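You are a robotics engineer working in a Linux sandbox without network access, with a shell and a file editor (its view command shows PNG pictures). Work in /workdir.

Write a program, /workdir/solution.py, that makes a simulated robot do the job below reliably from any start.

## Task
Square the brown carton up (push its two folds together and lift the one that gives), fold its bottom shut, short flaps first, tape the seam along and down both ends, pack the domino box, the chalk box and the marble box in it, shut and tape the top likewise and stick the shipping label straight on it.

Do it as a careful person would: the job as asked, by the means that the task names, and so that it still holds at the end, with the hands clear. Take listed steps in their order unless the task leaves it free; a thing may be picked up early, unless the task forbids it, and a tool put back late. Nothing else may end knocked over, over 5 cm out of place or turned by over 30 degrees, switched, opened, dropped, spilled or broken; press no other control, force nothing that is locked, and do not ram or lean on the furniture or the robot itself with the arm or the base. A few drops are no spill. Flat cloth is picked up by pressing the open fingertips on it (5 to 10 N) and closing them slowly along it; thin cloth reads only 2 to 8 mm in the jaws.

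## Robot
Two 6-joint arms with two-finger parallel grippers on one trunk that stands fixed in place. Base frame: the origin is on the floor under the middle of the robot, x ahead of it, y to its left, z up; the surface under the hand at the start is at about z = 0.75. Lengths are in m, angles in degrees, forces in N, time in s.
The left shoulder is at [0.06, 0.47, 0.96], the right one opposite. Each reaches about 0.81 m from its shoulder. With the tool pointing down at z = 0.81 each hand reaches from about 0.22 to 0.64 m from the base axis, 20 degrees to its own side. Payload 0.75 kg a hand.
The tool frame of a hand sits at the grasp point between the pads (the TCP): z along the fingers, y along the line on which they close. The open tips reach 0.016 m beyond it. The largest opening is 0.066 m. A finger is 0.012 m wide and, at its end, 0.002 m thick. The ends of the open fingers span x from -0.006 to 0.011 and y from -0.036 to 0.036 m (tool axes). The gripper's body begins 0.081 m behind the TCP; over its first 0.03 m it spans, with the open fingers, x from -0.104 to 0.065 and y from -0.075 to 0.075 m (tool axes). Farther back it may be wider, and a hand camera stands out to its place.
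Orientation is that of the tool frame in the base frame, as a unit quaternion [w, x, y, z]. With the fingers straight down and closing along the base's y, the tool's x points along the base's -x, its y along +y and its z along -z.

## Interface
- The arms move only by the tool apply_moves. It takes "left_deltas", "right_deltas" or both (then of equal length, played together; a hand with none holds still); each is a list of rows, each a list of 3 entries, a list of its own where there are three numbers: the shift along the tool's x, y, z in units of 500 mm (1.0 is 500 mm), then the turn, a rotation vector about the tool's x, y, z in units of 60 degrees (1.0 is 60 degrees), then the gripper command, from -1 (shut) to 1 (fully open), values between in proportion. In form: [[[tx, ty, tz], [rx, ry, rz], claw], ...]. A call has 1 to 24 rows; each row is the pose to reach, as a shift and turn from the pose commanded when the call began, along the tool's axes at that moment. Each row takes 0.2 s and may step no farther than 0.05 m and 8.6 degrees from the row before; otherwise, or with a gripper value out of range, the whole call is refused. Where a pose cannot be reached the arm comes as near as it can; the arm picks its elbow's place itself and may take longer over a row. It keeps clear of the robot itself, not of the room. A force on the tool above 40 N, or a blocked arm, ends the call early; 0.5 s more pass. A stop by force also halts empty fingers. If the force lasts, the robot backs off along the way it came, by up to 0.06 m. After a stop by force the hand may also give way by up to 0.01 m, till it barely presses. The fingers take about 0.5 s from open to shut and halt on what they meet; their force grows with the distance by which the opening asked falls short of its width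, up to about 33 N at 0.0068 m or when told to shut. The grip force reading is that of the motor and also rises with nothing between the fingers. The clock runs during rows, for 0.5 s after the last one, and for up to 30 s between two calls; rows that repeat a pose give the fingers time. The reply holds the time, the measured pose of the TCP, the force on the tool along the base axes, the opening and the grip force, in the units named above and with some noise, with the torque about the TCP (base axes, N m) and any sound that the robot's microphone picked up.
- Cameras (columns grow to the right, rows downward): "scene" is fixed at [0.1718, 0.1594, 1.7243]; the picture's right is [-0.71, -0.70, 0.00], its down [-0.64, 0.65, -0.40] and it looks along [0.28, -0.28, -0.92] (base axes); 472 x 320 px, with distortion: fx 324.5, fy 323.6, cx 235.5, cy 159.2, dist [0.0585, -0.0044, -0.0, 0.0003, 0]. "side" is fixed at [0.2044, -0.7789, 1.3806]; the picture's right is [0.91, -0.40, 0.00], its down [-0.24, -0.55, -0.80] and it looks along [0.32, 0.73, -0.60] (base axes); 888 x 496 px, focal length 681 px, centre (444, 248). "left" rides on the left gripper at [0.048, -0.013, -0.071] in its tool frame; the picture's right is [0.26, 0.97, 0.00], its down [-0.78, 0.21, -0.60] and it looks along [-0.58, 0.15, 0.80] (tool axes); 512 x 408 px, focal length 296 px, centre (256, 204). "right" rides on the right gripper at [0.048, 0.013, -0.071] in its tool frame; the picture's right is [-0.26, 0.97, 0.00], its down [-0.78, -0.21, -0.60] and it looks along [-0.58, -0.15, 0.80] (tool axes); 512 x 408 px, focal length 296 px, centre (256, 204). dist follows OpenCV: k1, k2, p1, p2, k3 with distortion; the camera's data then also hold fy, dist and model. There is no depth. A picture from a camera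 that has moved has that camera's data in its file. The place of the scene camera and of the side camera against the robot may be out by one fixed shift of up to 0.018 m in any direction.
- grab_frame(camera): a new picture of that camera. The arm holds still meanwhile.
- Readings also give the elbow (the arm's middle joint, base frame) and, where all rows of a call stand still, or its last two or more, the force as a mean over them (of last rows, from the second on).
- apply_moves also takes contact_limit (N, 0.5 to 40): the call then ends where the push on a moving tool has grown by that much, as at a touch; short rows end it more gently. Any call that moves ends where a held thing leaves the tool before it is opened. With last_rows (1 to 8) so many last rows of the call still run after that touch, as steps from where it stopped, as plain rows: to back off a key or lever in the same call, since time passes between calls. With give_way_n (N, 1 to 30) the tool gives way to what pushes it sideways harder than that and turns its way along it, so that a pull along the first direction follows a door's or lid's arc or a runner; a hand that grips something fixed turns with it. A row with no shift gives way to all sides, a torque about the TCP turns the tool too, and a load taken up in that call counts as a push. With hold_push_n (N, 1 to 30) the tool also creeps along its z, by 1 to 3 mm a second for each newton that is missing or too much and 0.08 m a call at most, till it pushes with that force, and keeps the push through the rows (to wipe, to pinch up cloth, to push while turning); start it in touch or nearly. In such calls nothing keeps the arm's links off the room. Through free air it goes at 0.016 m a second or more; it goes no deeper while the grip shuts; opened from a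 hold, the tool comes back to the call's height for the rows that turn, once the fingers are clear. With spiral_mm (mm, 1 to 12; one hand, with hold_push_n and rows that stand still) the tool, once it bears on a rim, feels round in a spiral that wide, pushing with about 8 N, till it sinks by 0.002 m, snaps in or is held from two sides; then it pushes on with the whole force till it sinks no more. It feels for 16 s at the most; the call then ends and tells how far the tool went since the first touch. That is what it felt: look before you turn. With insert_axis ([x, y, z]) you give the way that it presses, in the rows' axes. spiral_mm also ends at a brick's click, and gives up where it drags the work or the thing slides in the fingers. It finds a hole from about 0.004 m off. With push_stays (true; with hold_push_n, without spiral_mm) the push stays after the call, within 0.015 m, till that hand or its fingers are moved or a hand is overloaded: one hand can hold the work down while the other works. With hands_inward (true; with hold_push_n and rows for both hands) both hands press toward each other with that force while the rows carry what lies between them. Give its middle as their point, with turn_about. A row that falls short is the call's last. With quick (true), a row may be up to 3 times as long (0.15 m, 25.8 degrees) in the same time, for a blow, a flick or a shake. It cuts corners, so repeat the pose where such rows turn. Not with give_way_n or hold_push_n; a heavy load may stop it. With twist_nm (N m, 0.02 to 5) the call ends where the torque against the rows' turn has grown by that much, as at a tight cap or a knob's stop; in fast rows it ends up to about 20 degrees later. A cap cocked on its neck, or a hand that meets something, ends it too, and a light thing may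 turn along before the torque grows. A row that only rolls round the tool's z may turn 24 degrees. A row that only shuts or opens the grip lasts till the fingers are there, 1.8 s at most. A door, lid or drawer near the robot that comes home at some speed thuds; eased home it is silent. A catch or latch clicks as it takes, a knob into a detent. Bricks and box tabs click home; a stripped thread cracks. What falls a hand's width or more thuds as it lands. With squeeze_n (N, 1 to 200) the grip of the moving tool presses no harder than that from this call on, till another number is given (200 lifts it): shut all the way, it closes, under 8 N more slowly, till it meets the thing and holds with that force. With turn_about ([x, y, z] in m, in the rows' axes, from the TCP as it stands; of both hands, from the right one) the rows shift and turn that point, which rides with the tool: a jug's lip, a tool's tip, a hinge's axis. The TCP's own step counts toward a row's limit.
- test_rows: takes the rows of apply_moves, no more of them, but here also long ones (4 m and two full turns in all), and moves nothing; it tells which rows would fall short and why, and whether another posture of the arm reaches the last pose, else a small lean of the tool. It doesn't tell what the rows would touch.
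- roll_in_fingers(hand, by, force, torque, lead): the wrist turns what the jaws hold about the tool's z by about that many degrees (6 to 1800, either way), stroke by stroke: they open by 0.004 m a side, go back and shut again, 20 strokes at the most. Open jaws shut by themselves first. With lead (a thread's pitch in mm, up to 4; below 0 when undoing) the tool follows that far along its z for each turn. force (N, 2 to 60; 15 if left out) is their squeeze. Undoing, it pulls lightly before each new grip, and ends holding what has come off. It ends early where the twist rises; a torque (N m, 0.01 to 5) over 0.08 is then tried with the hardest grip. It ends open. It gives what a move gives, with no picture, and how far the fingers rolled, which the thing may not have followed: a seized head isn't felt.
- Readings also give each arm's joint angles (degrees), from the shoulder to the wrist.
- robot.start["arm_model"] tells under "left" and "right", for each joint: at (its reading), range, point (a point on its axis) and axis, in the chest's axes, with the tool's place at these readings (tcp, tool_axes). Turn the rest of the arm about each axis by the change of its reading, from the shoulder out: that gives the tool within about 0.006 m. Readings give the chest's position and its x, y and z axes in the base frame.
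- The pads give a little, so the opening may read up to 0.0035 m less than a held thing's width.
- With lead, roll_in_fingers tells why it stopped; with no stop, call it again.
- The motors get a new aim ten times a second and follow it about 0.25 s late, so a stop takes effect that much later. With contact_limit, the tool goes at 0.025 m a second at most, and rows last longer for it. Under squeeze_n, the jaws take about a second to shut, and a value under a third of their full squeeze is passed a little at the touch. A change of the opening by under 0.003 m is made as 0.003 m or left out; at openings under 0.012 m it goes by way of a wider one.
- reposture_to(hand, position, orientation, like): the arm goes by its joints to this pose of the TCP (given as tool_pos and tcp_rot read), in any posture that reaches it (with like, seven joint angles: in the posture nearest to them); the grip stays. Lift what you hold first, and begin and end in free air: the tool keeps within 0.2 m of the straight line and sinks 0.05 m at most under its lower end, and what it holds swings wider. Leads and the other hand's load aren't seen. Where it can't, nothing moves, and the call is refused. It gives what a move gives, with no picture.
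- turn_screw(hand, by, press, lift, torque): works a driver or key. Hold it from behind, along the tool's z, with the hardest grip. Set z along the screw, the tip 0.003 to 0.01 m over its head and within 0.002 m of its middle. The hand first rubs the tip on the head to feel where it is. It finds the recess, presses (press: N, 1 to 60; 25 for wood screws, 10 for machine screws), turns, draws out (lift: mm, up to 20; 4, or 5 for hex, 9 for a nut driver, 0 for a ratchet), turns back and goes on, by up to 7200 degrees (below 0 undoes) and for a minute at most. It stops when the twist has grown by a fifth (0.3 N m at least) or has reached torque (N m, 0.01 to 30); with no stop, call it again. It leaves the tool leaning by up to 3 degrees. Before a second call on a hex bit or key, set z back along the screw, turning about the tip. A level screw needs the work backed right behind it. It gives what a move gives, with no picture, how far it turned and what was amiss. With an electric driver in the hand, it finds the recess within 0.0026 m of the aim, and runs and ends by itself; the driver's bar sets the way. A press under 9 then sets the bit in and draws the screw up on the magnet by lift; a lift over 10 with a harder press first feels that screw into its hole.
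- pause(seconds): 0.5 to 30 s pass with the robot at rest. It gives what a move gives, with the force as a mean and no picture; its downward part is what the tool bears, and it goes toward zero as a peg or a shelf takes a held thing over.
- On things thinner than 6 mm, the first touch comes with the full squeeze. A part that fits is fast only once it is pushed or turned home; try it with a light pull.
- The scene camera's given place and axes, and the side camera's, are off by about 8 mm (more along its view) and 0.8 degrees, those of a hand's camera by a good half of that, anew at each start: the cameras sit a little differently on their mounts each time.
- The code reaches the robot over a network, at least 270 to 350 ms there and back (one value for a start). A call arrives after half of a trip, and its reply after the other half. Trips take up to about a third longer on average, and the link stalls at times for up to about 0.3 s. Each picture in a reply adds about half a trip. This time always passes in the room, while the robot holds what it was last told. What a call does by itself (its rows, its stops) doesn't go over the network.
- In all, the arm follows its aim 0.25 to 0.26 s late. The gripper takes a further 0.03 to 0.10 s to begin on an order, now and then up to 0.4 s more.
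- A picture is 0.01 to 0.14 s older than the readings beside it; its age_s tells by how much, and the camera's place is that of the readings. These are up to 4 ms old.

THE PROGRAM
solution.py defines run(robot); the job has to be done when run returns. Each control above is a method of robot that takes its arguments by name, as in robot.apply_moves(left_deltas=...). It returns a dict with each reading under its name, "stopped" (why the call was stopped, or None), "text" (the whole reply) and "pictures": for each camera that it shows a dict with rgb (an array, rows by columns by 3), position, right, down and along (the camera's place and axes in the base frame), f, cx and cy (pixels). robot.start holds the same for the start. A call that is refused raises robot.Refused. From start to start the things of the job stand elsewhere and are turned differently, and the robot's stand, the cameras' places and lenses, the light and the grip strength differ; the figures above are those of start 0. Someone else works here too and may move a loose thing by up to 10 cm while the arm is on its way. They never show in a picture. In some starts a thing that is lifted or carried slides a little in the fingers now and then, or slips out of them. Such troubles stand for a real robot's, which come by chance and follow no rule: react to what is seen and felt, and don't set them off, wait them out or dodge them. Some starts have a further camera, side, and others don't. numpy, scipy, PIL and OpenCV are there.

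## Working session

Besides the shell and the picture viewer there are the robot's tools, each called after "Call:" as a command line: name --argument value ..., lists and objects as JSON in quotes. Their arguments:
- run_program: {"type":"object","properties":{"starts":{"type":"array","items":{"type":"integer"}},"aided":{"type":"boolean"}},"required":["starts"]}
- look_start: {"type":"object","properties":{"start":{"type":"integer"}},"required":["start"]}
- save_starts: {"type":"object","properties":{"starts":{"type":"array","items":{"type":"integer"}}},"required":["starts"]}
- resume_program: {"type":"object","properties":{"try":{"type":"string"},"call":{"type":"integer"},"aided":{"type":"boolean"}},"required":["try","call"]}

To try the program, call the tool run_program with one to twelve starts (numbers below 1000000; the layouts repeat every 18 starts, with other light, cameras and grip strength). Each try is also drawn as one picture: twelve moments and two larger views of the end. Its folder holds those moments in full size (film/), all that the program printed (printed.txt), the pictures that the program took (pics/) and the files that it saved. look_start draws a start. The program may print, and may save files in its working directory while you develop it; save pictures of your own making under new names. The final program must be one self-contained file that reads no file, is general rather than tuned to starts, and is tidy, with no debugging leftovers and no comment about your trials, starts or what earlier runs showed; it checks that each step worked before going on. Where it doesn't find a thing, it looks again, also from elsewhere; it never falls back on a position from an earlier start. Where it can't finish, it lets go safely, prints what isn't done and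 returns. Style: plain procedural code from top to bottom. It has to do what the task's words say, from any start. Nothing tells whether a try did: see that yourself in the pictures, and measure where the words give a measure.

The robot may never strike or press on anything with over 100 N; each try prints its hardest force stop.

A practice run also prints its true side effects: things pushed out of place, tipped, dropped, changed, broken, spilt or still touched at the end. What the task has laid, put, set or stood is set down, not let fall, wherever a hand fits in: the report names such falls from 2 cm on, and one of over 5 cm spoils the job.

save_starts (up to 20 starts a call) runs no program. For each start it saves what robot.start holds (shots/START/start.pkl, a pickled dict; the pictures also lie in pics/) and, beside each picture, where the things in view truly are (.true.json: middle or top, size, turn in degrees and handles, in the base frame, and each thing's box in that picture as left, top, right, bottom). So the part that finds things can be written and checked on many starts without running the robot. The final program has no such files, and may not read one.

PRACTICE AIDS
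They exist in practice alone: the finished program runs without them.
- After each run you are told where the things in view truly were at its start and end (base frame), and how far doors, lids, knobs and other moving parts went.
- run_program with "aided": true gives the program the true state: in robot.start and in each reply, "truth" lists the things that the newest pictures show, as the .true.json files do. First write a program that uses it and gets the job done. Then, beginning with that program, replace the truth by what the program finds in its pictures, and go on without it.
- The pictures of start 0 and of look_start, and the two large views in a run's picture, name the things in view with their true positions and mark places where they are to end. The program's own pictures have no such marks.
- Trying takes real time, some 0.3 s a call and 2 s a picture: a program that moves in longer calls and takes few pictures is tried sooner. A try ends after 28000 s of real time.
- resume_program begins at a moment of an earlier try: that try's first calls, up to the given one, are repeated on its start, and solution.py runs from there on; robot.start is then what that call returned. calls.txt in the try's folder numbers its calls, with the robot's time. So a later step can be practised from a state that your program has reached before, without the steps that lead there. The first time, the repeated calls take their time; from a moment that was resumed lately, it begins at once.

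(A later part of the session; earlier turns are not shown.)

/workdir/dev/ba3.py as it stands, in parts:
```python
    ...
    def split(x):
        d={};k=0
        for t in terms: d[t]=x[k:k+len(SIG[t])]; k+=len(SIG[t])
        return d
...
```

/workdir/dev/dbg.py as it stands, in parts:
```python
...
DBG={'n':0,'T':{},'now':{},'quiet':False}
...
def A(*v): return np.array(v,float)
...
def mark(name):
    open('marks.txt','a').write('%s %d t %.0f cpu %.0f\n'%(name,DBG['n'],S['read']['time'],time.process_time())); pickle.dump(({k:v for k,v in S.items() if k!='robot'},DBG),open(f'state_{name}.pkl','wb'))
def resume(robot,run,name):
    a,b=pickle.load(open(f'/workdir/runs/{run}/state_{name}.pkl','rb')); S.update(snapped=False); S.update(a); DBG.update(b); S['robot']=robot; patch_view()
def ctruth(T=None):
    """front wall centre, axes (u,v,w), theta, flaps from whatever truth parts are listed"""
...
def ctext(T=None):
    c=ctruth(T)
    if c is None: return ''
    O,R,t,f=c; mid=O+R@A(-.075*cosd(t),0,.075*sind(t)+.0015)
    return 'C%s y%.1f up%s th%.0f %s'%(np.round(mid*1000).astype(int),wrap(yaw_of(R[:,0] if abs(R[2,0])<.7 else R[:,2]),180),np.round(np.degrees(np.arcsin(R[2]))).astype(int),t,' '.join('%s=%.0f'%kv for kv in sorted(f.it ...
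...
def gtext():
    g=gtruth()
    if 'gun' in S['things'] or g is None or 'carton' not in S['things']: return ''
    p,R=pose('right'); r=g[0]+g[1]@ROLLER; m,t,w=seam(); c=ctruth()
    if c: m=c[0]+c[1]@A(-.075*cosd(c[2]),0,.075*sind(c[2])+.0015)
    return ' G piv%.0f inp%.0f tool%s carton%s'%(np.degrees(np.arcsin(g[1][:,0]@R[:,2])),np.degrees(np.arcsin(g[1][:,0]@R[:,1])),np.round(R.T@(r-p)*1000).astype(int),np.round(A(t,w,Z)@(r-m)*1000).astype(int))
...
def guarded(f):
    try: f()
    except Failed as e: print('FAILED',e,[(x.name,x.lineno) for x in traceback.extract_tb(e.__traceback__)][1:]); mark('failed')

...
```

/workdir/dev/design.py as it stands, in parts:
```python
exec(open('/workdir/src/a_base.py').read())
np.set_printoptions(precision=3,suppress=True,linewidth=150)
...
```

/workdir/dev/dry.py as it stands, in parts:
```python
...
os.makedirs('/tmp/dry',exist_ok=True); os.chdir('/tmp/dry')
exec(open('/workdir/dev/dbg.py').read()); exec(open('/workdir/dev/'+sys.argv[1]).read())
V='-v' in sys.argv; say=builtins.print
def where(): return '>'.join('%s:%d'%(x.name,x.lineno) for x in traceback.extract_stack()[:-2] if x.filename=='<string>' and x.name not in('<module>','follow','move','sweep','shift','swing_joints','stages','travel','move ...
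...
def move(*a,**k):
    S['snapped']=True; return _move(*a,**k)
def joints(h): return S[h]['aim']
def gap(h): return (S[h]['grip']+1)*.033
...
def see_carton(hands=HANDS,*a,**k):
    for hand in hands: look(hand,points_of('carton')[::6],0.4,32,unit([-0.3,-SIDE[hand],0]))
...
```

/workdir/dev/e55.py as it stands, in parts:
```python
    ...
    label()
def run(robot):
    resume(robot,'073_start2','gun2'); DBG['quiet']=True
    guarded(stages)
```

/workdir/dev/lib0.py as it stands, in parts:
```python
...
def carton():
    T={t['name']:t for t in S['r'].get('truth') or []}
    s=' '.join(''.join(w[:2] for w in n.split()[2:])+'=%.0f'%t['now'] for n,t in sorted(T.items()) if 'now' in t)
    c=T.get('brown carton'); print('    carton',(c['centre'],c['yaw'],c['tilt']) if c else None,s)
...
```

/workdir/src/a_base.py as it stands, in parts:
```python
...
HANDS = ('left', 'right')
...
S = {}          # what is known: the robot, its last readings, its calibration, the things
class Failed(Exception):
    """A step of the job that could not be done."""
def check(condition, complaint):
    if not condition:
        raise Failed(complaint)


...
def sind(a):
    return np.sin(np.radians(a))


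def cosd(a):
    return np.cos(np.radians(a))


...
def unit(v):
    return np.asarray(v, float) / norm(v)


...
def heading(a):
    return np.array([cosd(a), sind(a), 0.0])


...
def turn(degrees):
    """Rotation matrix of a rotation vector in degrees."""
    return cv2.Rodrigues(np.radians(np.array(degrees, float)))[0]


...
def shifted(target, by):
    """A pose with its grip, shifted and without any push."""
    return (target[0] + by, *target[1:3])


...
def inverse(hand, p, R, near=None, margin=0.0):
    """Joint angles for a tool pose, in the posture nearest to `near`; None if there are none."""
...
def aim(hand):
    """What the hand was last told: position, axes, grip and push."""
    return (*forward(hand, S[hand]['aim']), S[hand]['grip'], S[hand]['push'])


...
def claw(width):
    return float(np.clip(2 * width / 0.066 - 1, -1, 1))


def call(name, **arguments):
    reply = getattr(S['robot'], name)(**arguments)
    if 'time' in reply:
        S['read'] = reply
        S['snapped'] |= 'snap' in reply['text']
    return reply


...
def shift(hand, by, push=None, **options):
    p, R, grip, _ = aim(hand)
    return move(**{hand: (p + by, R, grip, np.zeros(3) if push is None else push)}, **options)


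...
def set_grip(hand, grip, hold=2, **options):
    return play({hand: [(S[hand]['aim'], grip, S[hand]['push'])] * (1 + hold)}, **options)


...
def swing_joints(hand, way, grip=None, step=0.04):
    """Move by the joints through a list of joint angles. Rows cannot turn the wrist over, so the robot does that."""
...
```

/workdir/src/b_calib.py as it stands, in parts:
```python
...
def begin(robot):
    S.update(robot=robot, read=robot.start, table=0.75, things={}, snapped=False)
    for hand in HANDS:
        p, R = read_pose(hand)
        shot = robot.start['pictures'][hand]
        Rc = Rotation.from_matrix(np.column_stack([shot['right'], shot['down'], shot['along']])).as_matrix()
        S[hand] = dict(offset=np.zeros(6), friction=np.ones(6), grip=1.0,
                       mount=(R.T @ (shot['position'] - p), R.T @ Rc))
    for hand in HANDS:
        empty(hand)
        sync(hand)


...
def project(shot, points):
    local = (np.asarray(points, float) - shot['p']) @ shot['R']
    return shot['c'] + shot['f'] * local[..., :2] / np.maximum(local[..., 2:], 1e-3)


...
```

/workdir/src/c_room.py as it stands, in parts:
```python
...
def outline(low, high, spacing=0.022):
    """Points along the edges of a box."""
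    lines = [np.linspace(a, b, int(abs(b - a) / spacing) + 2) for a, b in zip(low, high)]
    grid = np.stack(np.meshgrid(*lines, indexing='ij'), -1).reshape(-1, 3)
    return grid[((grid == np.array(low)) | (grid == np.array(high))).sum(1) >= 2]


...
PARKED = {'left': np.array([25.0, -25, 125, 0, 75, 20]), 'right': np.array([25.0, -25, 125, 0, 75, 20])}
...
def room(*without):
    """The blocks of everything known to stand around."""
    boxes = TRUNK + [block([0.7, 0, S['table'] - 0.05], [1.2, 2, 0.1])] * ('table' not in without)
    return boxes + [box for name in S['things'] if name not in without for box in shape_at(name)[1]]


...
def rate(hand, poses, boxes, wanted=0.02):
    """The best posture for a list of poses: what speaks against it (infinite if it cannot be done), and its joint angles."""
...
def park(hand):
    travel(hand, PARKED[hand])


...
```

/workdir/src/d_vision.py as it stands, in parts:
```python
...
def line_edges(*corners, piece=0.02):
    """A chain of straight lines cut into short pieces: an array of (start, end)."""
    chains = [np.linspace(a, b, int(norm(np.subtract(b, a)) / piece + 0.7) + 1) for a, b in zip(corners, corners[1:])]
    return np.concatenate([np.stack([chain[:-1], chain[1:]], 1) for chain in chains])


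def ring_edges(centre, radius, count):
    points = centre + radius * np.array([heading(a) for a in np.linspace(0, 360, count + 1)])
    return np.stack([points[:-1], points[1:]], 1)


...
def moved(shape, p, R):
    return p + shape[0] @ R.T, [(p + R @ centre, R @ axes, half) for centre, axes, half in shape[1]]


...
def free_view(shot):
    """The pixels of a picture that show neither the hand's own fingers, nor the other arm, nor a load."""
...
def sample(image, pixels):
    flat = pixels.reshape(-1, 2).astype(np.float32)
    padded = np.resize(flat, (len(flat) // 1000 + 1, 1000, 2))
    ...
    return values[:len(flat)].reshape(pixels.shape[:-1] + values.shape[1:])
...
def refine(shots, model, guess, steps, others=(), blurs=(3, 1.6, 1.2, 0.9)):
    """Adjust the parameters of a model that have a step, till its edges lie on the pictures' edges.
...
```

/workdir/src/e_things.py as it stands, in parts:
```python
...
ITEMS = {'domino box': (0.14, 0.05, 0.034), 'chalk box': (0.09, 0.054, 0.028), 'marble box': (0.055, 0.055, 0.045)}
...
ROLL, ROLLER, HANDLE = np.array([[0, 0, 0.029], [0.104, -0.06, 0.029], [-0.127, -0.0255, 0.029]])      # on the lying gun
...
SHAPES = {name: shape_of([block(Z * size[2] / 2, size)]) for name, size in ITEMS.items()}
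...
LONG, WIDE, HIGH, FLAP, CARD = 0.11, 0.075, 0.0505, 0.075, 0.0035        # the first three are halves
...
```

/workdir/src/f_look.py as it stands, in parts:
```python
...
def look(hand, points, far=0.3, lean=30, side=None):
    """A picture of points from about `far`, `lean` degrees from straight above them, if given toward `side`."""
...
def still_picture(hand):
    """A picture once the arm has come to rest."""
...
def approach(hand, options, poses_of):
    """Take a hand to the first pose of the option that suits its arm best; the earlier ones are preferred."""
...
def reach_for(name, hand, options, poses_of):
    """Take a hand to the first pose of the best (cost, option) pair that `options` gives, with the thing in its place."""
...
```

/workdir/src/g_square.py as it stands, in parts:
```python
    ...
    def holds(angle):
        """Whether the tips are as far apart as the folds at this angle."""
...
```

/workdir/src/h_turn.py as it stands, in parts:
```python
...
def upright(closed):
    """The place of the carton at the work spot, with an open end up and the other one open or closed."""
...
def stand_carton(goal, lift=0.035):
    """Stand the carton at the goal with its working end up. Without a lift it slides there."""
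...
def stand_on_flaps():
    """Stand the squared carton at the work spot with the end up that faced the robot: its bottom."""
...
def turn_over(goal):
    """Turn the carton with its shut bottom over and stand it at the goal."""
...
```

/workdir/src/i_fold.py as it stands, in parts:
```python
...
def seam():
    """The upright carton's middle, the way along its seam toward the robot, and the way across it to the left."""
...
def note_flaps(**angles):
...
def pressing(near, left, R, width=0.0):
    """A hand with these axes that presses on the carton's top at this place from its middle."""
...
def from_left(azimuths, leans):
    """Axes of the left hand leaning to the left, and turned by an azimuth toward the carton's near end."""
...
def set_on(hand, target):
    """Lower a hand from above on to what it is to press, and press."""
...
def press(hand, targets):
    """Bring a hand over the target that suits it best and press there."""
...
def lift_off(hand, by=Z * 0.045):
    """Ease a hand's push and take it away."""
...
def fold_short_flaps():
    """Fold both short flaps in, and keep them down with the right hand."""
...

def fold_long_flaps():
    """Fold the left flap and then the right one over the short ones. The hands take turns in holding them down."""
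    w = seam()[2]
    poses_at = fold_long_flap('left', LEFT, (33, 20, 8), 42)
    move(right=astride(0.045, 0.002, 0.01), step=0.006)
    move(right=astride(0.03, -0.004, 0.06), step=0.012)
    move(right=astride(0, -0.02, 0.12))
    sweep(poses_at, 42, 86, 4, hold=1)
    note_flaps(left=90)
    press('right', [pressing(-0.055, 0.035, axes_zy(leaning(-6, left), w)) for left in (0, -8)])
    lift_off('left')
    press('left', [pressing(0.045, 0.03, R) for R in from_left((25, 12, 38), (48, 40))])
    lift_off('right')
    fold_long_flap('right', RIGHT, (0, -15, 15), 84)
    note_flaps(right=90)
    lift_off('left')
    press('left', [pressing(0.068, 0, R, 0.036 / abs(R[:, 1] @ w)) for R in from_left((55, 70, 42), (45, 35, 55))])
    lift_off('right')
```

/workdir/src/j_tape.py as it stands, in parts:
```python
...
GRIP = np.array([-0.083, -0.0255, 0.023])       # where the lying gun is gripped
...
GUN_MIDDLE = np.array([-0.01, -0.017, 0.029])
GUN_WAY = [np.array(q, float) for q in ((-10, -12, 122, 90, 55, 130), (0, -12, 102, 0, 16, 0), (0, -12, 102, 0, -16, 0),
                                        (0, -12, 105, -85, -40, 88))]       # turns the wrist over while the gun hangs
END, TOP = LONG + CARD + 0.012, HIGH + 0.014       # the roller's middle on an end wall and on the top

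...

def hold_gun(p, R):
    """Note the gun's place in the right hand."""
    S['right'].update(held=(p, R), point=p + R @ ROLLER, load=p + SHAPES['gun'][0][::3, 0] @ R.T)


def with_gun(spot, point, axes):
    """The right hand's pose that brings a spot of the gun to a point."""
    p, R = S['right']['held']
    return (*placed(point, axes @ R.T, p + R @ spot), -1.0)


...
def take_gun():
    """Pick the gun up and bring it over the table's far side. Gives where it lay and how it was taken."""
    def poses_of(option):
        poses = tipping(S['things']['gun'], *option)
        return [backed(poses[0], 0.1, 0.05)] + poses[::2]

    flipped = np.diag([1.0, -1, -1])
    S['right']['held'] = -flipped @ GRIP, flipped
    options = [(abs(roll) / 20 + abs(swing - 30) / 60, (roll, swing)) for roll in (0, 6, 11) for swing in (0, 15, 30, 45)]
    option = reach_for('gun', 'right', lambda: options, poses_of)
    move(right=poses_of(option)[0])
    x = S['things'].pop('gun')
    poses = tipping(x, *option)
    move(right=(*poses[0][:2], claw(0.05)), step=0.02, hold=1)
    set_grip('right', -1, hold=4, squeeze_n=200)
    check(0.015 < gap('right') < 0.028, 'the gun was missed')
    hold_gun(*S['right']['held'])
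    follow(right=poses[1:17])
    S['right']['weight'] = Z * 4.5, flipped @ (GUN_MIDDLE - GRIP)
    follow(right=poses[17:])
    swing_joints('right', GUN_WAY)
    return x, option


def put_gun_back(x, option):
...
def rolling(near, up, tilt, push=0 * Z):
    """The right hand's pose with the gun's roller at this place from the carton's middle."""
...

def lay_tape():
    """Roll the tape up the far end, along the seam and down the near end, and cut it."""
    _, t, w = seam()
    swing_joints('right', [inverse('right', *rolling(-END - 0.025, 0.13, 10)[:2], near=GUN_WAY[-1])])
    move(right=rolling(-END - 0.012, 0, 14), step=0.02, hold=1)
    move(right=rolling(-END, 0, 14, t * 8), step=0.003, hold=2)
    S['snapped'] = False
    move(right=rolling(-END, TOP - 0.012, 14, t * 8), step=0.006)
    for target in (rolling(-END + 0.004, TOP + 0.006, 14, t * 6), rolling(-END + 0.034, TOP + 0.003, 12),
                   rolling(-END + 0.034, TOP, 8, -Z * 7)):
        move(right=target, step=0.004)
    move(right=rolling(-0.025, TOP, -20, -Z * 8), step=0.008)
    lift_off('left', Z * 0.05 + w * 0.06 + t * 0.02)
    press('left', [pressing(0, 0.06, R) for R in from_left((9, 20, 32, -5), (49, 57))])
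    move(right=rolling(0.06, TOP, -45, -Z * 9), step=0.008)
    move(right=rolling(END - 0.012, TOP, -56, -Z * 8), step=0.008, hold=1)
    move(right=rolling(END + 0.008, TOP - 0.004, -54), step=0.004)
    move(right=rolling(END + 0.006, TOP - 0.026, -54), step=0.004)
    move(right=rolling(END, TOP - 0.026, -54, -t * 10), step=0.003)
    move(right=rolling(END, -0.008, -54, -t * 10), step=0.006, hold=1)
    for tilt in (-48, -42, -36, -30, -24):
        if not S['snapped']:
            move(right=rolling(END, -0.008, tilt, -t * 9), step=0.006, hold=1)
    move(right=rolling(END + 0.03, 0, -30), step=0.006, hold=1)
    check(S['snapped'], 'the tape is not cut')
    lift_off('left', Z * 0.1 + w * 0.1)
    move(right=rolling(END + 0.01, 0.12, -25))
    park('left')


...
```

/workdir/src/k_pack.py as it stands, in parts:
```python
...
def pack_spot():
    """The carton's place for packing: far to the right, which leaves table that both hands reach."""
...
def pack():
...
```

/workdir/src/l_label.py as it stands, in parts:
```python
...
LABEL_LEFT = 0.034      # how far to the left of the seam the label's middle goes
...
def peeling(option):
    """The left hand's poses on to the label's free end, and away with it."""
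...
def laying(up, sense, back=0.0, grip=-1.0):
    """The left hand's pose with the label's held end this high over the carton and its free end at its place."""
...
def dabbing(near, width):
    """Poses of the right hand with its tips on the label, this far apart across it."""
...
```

```bash
cd /workdir && python - <<'E'
import re
def sub(f,a,b,n=1):
    s=open(f).read(); assert a in s,(f,a); open(f,'w').write(s.replace(a,b,n))
sub('src/a_base.py',"        S['snapped'] |= 'snap' in reply['text']\n","        S['heard'] += ''.join(line for line in reply['text'].split('\\n') if line.startswith('heard'))\n")
sub('src/b_calib.py',"snapped=False","heard=''")
sub('dev/dbg.py',"S.update(snapped=False)","S.update(heard='')")
sub('dev/dry.py',"S['snapped']=True;","S['heard']='rip'+' snap'*('cut_tape' in str(traceback.extract_stack()));")
sub('src/d_vision.py','''def ring_edges(centre, radius, count):
    points = centre + radius * np.array([heading(a) for a in np.linspace(0, 360, count + 1)])''','''def ring_edges(centre, radius, count, first=0, last=360):
    points = centre + radius * np.array([heading(a) for a in np.linspace(first, last, count + 1)])''')
s=open('src/j_tape.py').read()
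s=s.replace('''END, TOP = LONG''','''GUN_LEAN = 7        # the hand leans on the handle so that its camera sees the handle's end
GUN_EDGES = np.concatenate([        # what that camera sees of the held gun: the roll, the handle and its foot
    ring_edges((0.0017, 0.0029, 0.052), 0.0554, 14, 165, 240), ring_edges((0.0017, 0.0029, 0.052), 0.039, 8, 165, 230),
    ring_edges((0.0017, 0.0029, 0.048), 0.0382, 7, 165, 225),
    line_edges((-0.075, -0.0141, 0.04), (-0.188, -0.0141, 0.04), piece=0.009),
    line_edges((-0.1, -0.0352, 0.03), (-0.175, -0.0352, 0.03), piece=0.011),
    line_edges((-0.1906, -0.0175, 0.0415), (-0.1906, -0.0335, 0.0415), piece=0.004),
    line_edges((-0.0568, -0.0135, 0.012), (-0.0568, -0.0355, 0.012), piece=0.005)])
END, TOP = LONG''')
a,b=s.index('def hold_gun'),s.index('def with_gun')
s=s[:a]+'''def gun_in_hand(x):
    """The gun's place in the right hand when its handle is shifted by x[:3] and turned by x[3:] in the jaws."""
    R = turn(x[3:]) @ np.diag([1.0, -1, -1])
    return x[:3] - R @ GRIP, R


def hold_gun(x):
    """Note how the gun sits in the right hand."""
    p, R = gun_in_hand(x)
    S['right'].update(held=(p, R), point=p + R @ ROLLER, load=p + SHAPES['gun'][0][::3, 0] @ R.T)


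def see_gun(aside=0.0):
    """See how the hanging gun has slid and swung in the jaws. The roller is then led `aside` to the left of its line."""
    def model(x):
        at, axes = gun_in_hand(x)
        return moved((GUN_EDGES, []), p + R @ at, R @ axes)

    check(gap('right') > 0.015, 'the gun has slipped out of the hand')
    shot = dict(still_picture('right'), masks=[])
    p, R = shot['tool']
    fits = [refine([shot], model, (slide, -0.0005, deep, -1.5, GUN_LEAN - swung, 0), (0.0004, 0.0001, 0.0003, 0.2, 0.3, 0.15),
                   blurs=(4, 2.5, 1.6, 1)) for slide, deep, swung in product((-0.001, 0.004, 0.01, 0.017), (-0.002, 0.001), (0, 3, 6))]
    x = max(fits, key=lambda fit: fit[2])[0]
    hold_gun(np.array([x[0], 0, x[2] + 0.004 - aside, 0, x[4], 0]))


'''+s[b:]
s=s.replace('''    flipped = np.diag([1.0, -1, -1])
    S['right']['held'] = -flipped @ GRIP, flipped
''','''    gripped = np.r_[np.zeros(4), GUN_LEAN, 0]
    S['right']['held'] = gun_in_hand(gripped)
''').replace("hold_gun(*S['right']['held'])","hold_gun(gripped)").replace("flipped @ (GUN_MIDDLE - GRIP)","S['right']['held'][1] @ (GUN_MIDDLE - GRIP)")
s=s[:s.index('def lay_tape')]+'''def start_tape():
    """Press the roller on the far end and roll it up. The tape takes only over the seam's line; False if it is not heard to."""
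    t = seam()[1]
    swing_joints('right', [inverse('right', *rolling(-END - 0.025, 0.13, 10)[:2], near=GUN_WAY[-1])])
    for aside in (0, -0.008, 0.008):
        see_gun(aside)
        move(right=rolling(-END - 0.014, 0, 14), step=0.02, hold=1)
        S['heard'] = ''
        move(right=rolling(-END, 0, 14, t * 8), step=0.003, hold=2)
        move(right=rolling(-END, TOP - 0.012, 14, t * 8), step=0.006)
        if 'rip' in S['heard']:
            return True
        move(right=rolling(-END - 0.02, TOP, 14), step=0.006)
    return False


def cut_tape():
    """Roll down the near end and tip the gun till its blade cuts."""
    t = seam()[1]
    move(right=rolling(END + 0.008, TOP - 0.004, -54), step=0.004)
    move(right=rolling(END + 0.006, TOP - 0.026, -54), step=0.004)
    move(right=rolling(END, TOP - 0.026, -54, -t * 10), step=0.003)
    move(right=rolling(END, -0.008, -54, -t * 10), step=0.006, hold=1)
    S['heard'] = S['heard'].rpartition('rip')[2]
    for tilt in (-48, -42, -36, -30, -24):
        if 'snap' not in S['heard']:
            move(right=rolling(END, -0.008, tilt, -t * 9), step=0.006, hold=1)
    move(right=rolling(END + 0.03, 0, -30), step=0.006, hold=1)
    move(right=rolling(END + 0.01, 0.12, -25))


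def lay_tape():
    """Roll the tape up the far end, along the seam and down the near end. The left hand lets go once the tape holds."""
    _, t, w = seam()
    if start_tape():
        for target in (rolling(-END + 0.004, TOP + 0.006, 14, t * 6), rolling(-END + 0.034, TOP + 0.003, 12),
                       rolling(-END + 0.034, TOP, 8, -Z * 7)):
            move(right=target, step=0.004)
        move(right=rolling(-0.025, TOP, -20, -Z * 8), step=0.008)
    if 'rip' not in S['heard'] or 'snap' in S['heard']:
        return shift('right', Z * 0.1)
    lift_off('left', Z * 0.05 + w * 0.06 + t * 0.02)
    press('left', [pressing(0, 0.06, R) for R in from_left((9, 20, 32, -5), (49, 57))])
    move(right=rolling(0.06, TOP, -45, -Z * 9), step=0.008)
    move(right=rolling(END - 0.012, TOP, -56, -Z * 8), step=0.008, hold=1)
    cut_tape()
    lift_off('left', Z * 0.1 + w * 0.1)
    park('left')


def tape_shown(shots, points, normal):
    """How much deeper the colour is at points of the seam's line, on both its sides, than on the card beside them."""
    spots = points[:, None, None] + np.outer((-0.052, -0.044, -0.007, 0.007, 0.044, 0.052), seam()[2])[:, None]
    best = np.full(len(points), -np.inf)
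    for shot in shots:
        level, pixels = np.log(cv2.blur(shot['rgb'], (3, 3)).astype(np.float32) + 10), project(shot, spots[:, :, 0])
        depth = sample(level[..., 0] - level[..., 2], pixels)[..., 0]
        seen = sample(free_view(shot), pixels).min((1, 2)) * (unit(shot['p'] - points.mean(0)) @ normal > 0.25)
        best = np.maximum(best, np.where(seen > 0, depth[:, 2:4].min(1) - np.median(depth[:, [0, 1, 4, 5]], 1), -np.inf))
    return best


def taped():
    """Whether the tape lies on all of the seam and down both ends."""
    shots = see_carton()
    middle, t, w = seam()
    shown = []
    for hand, out in (('left', t), ('right', -t)):
        points = middle + out * (LONG + CARD) + np.outer((0.022, 0.03, 0.038), Z)
        shots.append(look(hand, np.vstack([points - w * 0.06, points + w * 0.06]), 0.25, 50, out))
        shown.append(tape_shown(shots, points, out))
    shown.append(tape_shown(shots, middle + Z * (HIGH + 0.002) + np.outer(np.linspace(-0.1, 0.1, 21), t), Z))
    return (np.concatenate(shown) > 0.12).all()


def close_end():
    """Fold the carton's upper end shut and tape it."""
    fold_short_flaps()
    fold_long_flaps()
    for _ in range(4):
        if not S['left']['push'].any():
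            hold_seam()
        see_carton(['right'])
        taken = take_gun()
        lay_tape()
        put_gun_back(*taken)
        if not S['left']['push'].any() and taped():
            return
    raise Failed('the tape does not lie along all of the seam')
'''
open('src/j_tape.py','w').write(s)
sub('src/i_fold.py','''    press('left', [pressing(0.068, 0, R, 0.036 / abs(R[:, 1] @ w)) for R in from_left((55, 70, 42), (45, 35, 55))])
''','''    hold_seam()
''')
sub('src/i_fold.py','''def fold_long_flaps():''','''def hold_seam():
    """Press on both long flaps with the left hand, near the carton's near end."""
    press('left', [pressing(0.068, 0, R, 0.036 / abs(R[:, 1] @ seam()[2])) for R in from_left((55, 70, 42), (45, 35, 55))])


def fold_long_flaps():''')
s=open('src/l_label.py').read()
s+='''

def take_label():
    """Peel the label off its feeder and hold it over the carton. Gives which finger is uppermost."""
    def options():
        costs = {sense: rate('left', [laying(up, sense) for up in (0.1, 0.045, 0.012)], room('carton'))[0] for sense in (1, -1)}
        return [(abs(pitch - 22) / 20 + costs[sense], (pitch, sense)) for pitch, sense in product((22, 30, 38, 45), costs)]

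    option = reach_for('label', 'left', options, peeling)
    poses = peeling(option)
    move(left=poses[1], hold=1)
    move(left=poses[2], step=0.008, hold=1)
    set_grip('left', -1, hold=4, squeeze_n=200)
    for target, step in zip(poses[3:], (0.005, 0.008, 0.02)):
        move(left=target, step=step)
    S['left']['load'] = outline([-0.038, -0.04, 0], [0.038, 0.04, 0.115])
    approach('left', [option[1]], lambda sense: [laying(up, sense) for up in (0.1, 0.045, 0.012)])
    S['left']['load'] = None
    return option[1]


def stick_label():
    """Lay the label's free end on the carton, pin it there, let go of the other end and press it all down."""
    sense = take_label()
    middle, t, w = seam()
    look('right', middle + Z * 0.12 + w * LABEL_LEFT + np.outer((-0.06, 0, 0.06), t), 0.3, 45, -w)
    for up in (0.06, 0.045, 0.03, 0.02):
        move(left=laying(up, sense), step=0.005, hold=1)
    press('right', dabbing(-0.04, 0.05))
    move(left=laying(0.02, sense, 0, claw(0.014)), hold=3)
    move(left=laying(0.018, sense, 0.03, claw(0.014)), step=0.004, hold=1)
    move(left=laying(0.06, sense, 0.06, claw(0.014)))
    park('left')
    for near in (-0.015, 0.015, 0.04):
        target = pressing(near, LABEL_LEFT, aim('right')[1], 0.05)
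        move(right=shifted(aim('right'), Z * 0.025), step=0.01)
        move(right=shifted(target, Z * 0.025))
        set_on('right', (*target[:3], -Z * 7))
    lift_off('right')
    look('right', middle + Z * HIGH + w * LABEL_LEFT + np.outer((-0.06, 0, 0.06), t), 0.28, 15)
'''
open('src/l_label.py','w').write(s)
open('src/y_job.py','w').write('''

# ---------------------------------------------------------------- the job

def close_bottom():
    stand_on_flaps()
    close_end()


def fill():
    turn_over(pack_spot())
    pack()


def close_top():
    stand_carton(upright(True), 0)
    close_end()


STEPS = (('finding the things', survey), ('squaring the carton up', square_up), ('shutting and taping the bottom', close_bottom),
         ('packing the boxes', fill), ('shutting and taping the top', close_top), ('sticking the label on', stick_label))
''')
open('dev/full.py','w').write('''
def logged(name,text=lambda r,*a:''):
    f=globals()[name]
    def g(*a,**k):
        r=f(*a,**k)
        try: t=text(r,*a)
        except Exception as e: t=repr(e)
        if t is not None: open('log.txt','a').write('%d %s %s\\n'%(DBG['n'],name,t))
        return r
    globals()[name]=g
def cstate(*a): return '%s %s %s'%(np.round(S['things']['carton'][:3]*1000).astype(int),np.round(S['things']['carton'][3:11]).astype(int),ctext())
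def marked(name):
    def t(*a):
        k=DBG.setdefault('count',{}); k[name]=k.get(name,0)+1
        if 'DRY' not in globals(): mark('%s%d'%(name,k[name]))
        return cstate()
    logged(name,t)
def lab(*a):
    l=DBG['now'].get('shipping label'); m,t,w=seam(); c=ctruth()
    if c: m=c[0]+c[1]@A(-.075*cosd(c[2]),0,.075*sind(c[2])+.0015)
    return l and (np.round(A(t,w,Z)@(l['centre']-m)*1000),l['yaw'],l['tilt'],l['foot_top_z'],ctext()[:30])
for n in 'survey square_up stand_on_flaps fold_short_flaps fold_long_flaps take_gun put_gun_back close_end turn_over pack stand_carton'.split(): marked(n)
logged('see_gun',lambda *a:'%s piv %.1f %s'%(np.round(S['right']['point']*1000,1),np.degrees(np.arcsin(S['right']['held'][1][2,0])),gtext()))
logged('start_tape',lambda r:'%s %s'%(r,gtext())); logged('tape_shown',lambda r,*a:np.round(r*100).astype(int).tolist() if np.isfinite(r).all() else np.round(r,2))
logged('taped',lambda r:r); logged('open_carton',lambda r:r); logged('take_label',lab); logged('stick_label',lab)
logged('still_there',lambda r,*a:None if r else a[0]); logged('set_box',lambda r,*a:a[:2])
def stages(first=0):
    for name,step in STEPS[first:]:
        globals()[step.__name__]()
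    for h in HANDS: park(h)
    print('DONE')
''')
open('dev/e56.py','w').write(open('dev/full.py').read()+'''
def run(robot):
    DBG['quiet']=True; begin(robot); guarded(stages)
''')
open('dev/e57.py','w').write('''
def see_gun(aside=0): hold_gun(A(.003,0,.004,0,float(os.environ.get('PIV',4.5)),0))
def taped():
    see_carton(); middle,t,w=seam()
    for hand, out in (('left', t), ('right', -t)):
        points = middle + out * (LONG + CARD) + np.outer((0.022, 0.03, 0.038), Z)
        look(hand, np.vstack([points - w * 0.06, points + w * 0.06]), 0.25, 50, out)
    return True
def stages():
    for closed in (False,True):
        S['things']['carton']=upright(closed); note_flaps(near=90,far=90,left=90,right=90)
        for h in HANDS: S[h]['aim']=PARKED[h]
        hold_seam(); taken=take_gun(); lay_tape(); put_gun_back(*taken); taped()
    for n in ITEMS: del S['things'][n]
    stick_label()
''')
E
python dev/dry.py e57.py $(cat dev/all.txt) 2>&1 | cut -c1-200 | head -70
```

```text
009_start0
    stick_label:58>take_label:47>set_grip:338 l:label=1 [[54, 38, 108, -113, 50, 57]]
    stick_label:58>take_label:49 l:label=1 [[56, 31, 112, -108, 50, 52]]
    ok, robot time 356 cpu 4
009_start1
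    stick_label:58>take_label:47>set_grip:338 l:label=1 [[51, 29, 132, -127, 56, 74]]
    stick_label:58>take_label:49 l:label=1 [[53, 20, 136, -121, 54, 68]]
    ok, robot time 357 cpu 4
060_start2
    stick_label:58>take_label:47>set_grip:338 l:label=1 [[56, 39, 104, -105, 51, 51]]
    stick_label:58>take_label:49 l:label=1 [[58, 32, 108, -101, 52, 47]]
    ok, robot time 358 cpu 4
060_start3
    stick_label:58>take_label:47>set_grip:338 l:label=1 [[44, 41, 99, -108, 48, 50]]
    stick_label:58>take_label:49 l:label=1 [[46, 34, 103, -103, 49, 45]]
    ok, robot time 357 cpu 4
060_start4
    stick_label:58>take_label:47>set_grip:338 l:label=1 [[47, 45, 90, -99, 50, 42]]
    stick_label:58>take_label:49 l:label=1 [[49, 39, 94, -96, 51, 38]]
    ok, robot time 363 cpu 4
060_start5
    stick_label:58>take_label:47>set_grip:338 l:label=1 [[50, 55, 70, -89, 51, 28]]
    stick_label:58>take_label:49 l:label=1 [[52, 48, 75, -86, 53, 26]]
    ok, robot time 353 cpu 4
060_start6
    stick_label:58>take_label:46 l:label=12 [[11, 44, 77, 19, 100, 114]]
    stick_label:58>take_label:47>set_grip:338 l:label=0 [[11, 44, 77, 19, 100, 114]]
    stick_label:58>take_label:49 l:label=2 [[10, 43, 70, 19, 108, 116]]
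    ok, robot time 366 cpu 4
009_start7
    stick_label:58>take_label:47>set_grip:338 l:label=1 [[50, 39, 106, -110, 50, 54]]
    stick_label:58>take_label:49 l:label=1 [[53, 32, 109, -105, 50, 49]]
    ok, robot time 359 cpu 4
060_start8
    stick_label:58>take_label:47>set_grip:338 l:label=1 [[39, 34, 118, -126, 48, 66]]
    stick_label:58>take_label:49 l:label=1 [[42, 26, 122, -121, 47, 61]]
    ok, robot time 362 cpu 4
```

```bash
cd /workdir && wc -l src/*.py dev/dbg.py dev/full.py && cat dev/e56.py dev/full.py dev/mk.sh
```

```text
   373 src/a_base.py
   166 src/b_calib.py
   180 src/c_room.py
   202 src/d_vision.py
    97 src/e_things.py
   148 src/f_look.py
   131 src/g_square.py
   139 src/h_turn.py
   155 src/i_fold.py
   199 src/j_tape.py
   150 src/k_pack.py
    74 src/l_label.py
    21 src/y_job.py
    75 dev/dbg.py
    31 dev/full.py
  2141 total

def logged(name,text=lambda r,*a:''):
    f=globals()[name]
    def g(*a,**k):
        r=f(*a,**k)
        try: t=text(r,*a)
        except Exception as e: t=repr(e)
        if t is not None: open('log.txt','a').write('%d %s %s\n'%(DBG['n'],name,t))
        return r
    globals()[name]=g
def cstate(*a): return '%s %s %s'%(np.round(S['things']['carton'][:3]*1000).astype(int),np.round(S['things']['carton'][3:11]).astype(int),ctext())
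def marked(name):
    def t(*a):
        k=DBG.setdefault('count',{}); k[name]=k.get(name,0)+1
        if 'DRY' not in globals(): mark('%s%d'%(name,k[name]))
        return cstate()
    logged(name,t)
def lab(*a):
    l=DBG['now'].get('shipping label'); m,t,w=seam(); c=ctruth()
    if c: m=c[0]+c[1]@A(-.075*cosd(c[2]),0,.075*sind(c[2])+.0015)
    return l and (np.round(A(t,w,Z)@(l['centre']-m)*1000),l['yaw'],l['tilt'],l['foot_top_z'],ctext()[:30])
for n in 'survey square_up stand_on_flaps fold_short_flaps fold_long_flaps take_gun put_gun_back close_end turn_over pack stand_carton'.split(): marked(n)
logged('see_gun',lambda *a:'%s piv %.1f %s'%(np.round(S['right']['point']*1000,1),np.degrees(np.arcsin(S['right']['held'][1][2,0])),gtext()))
logged('start_tape',lambda r:'%s %s'%(r,gtext())); logged('tape_shown',lambda r,*a:np.round(r*100).astype(int).tolist() if np.isfinite(r).all() else np.round(r,2))
logged('taped',lambda r:r); logged('open_carton',lambda r:r); logged('take_label',lab); logged('stick_label',lab)
logged('still_there',lambda r,*a:None if r else a[0]); logged('set_box',lambda r,*a:a[:2])
def stages(first=0):
    for name,step in STEPS[first:]:
        globals()[step.__name__]()
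    for h in HANDS: park(h)
    print('DONE')

def run(robot):
    DBG['quiet']=True; begin(robot); guarded(stages)

def logged(name,text=lambda r,*a:''):
    f=globals()[name]
    def g(*a,**k):
        r=f(*a,**k)
        try: t=text(r,*a)
        except Exception as e: t=repr(e)
        if t is not None: open('log.txt','a').write('%d %s %s\n'%(DBG['n'],name,t))
        return r
    globals()[name]=g
def cstate(*a): return '%s %s %s'%(np.round(S['things']['carton'][:3]*1000).astype(int),np.round(S['things']['carton'][3:11]).astype(int),ctext())
def marked(name):
    def t(*a):
        k=DBG.setdefault('count',{}); k[name]=k.get(name,0)+1
        if 'DRY' not in globals(): mark('%s%d'%(name,k[name]))
        return cstate()
    logged(name,t)
def lab(*a):
    l=DBG['now'].get('shipping label'); m,t,w=seam(); c=ctruth()
    if c: m=c[0]+c[1]@A(-.075*cosd(c[2]),0,.075*sind(c[2])+.0015)
    return l and (np.round(A(t,w,Z)@(l['centre']-m)*1000),l['yaw'],l['tilt'],l['foot_top_z'],ctext()[:30])
for n in 'survey square_up stand_on_flaps fold_short_flaps fold_long_flaps take_gun put_gun_back close_end turn_over pack stand_carton'.split(): marked(n)
logged('see_gun',lambda *a:'%s piv %.1f %s'%(np.round(S['right']['point']*1000,1),np.degrees(np.arcsin(S['right']['held'][1][2,0])),gtext()))
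logged('start_tape',lambda r:'%s %s'%(r,gtext())); logged('tape_shown',lambda r,*a:np.round(r*100).astype(int).tolist() if np.isfinite(r).all() else np.round(r,2))
logged('taped',lambda r:r); logged('open_carton',lambda r:r); logged('take_label',lab); logged('stick_label',lab)
logged('still_there',lambda r,*a:None if r else a[0]); logged('set_box',lambda r,*a:a[:2])
def stages(first=0):
    for name,step in STEPS[first:]:
        globals()[step.__name__]()
    for h in HANDS: park(h)
    print('DONE')
#!/bin/bash
# mk.sh experiment.py : solution.py = src (without z_) + dbg + experiment
cd /workdir; cat $(ls src/[a-y]*.py) dev/dbg.py dev/$1 > solution.py; python -m py_compile solution.py
```

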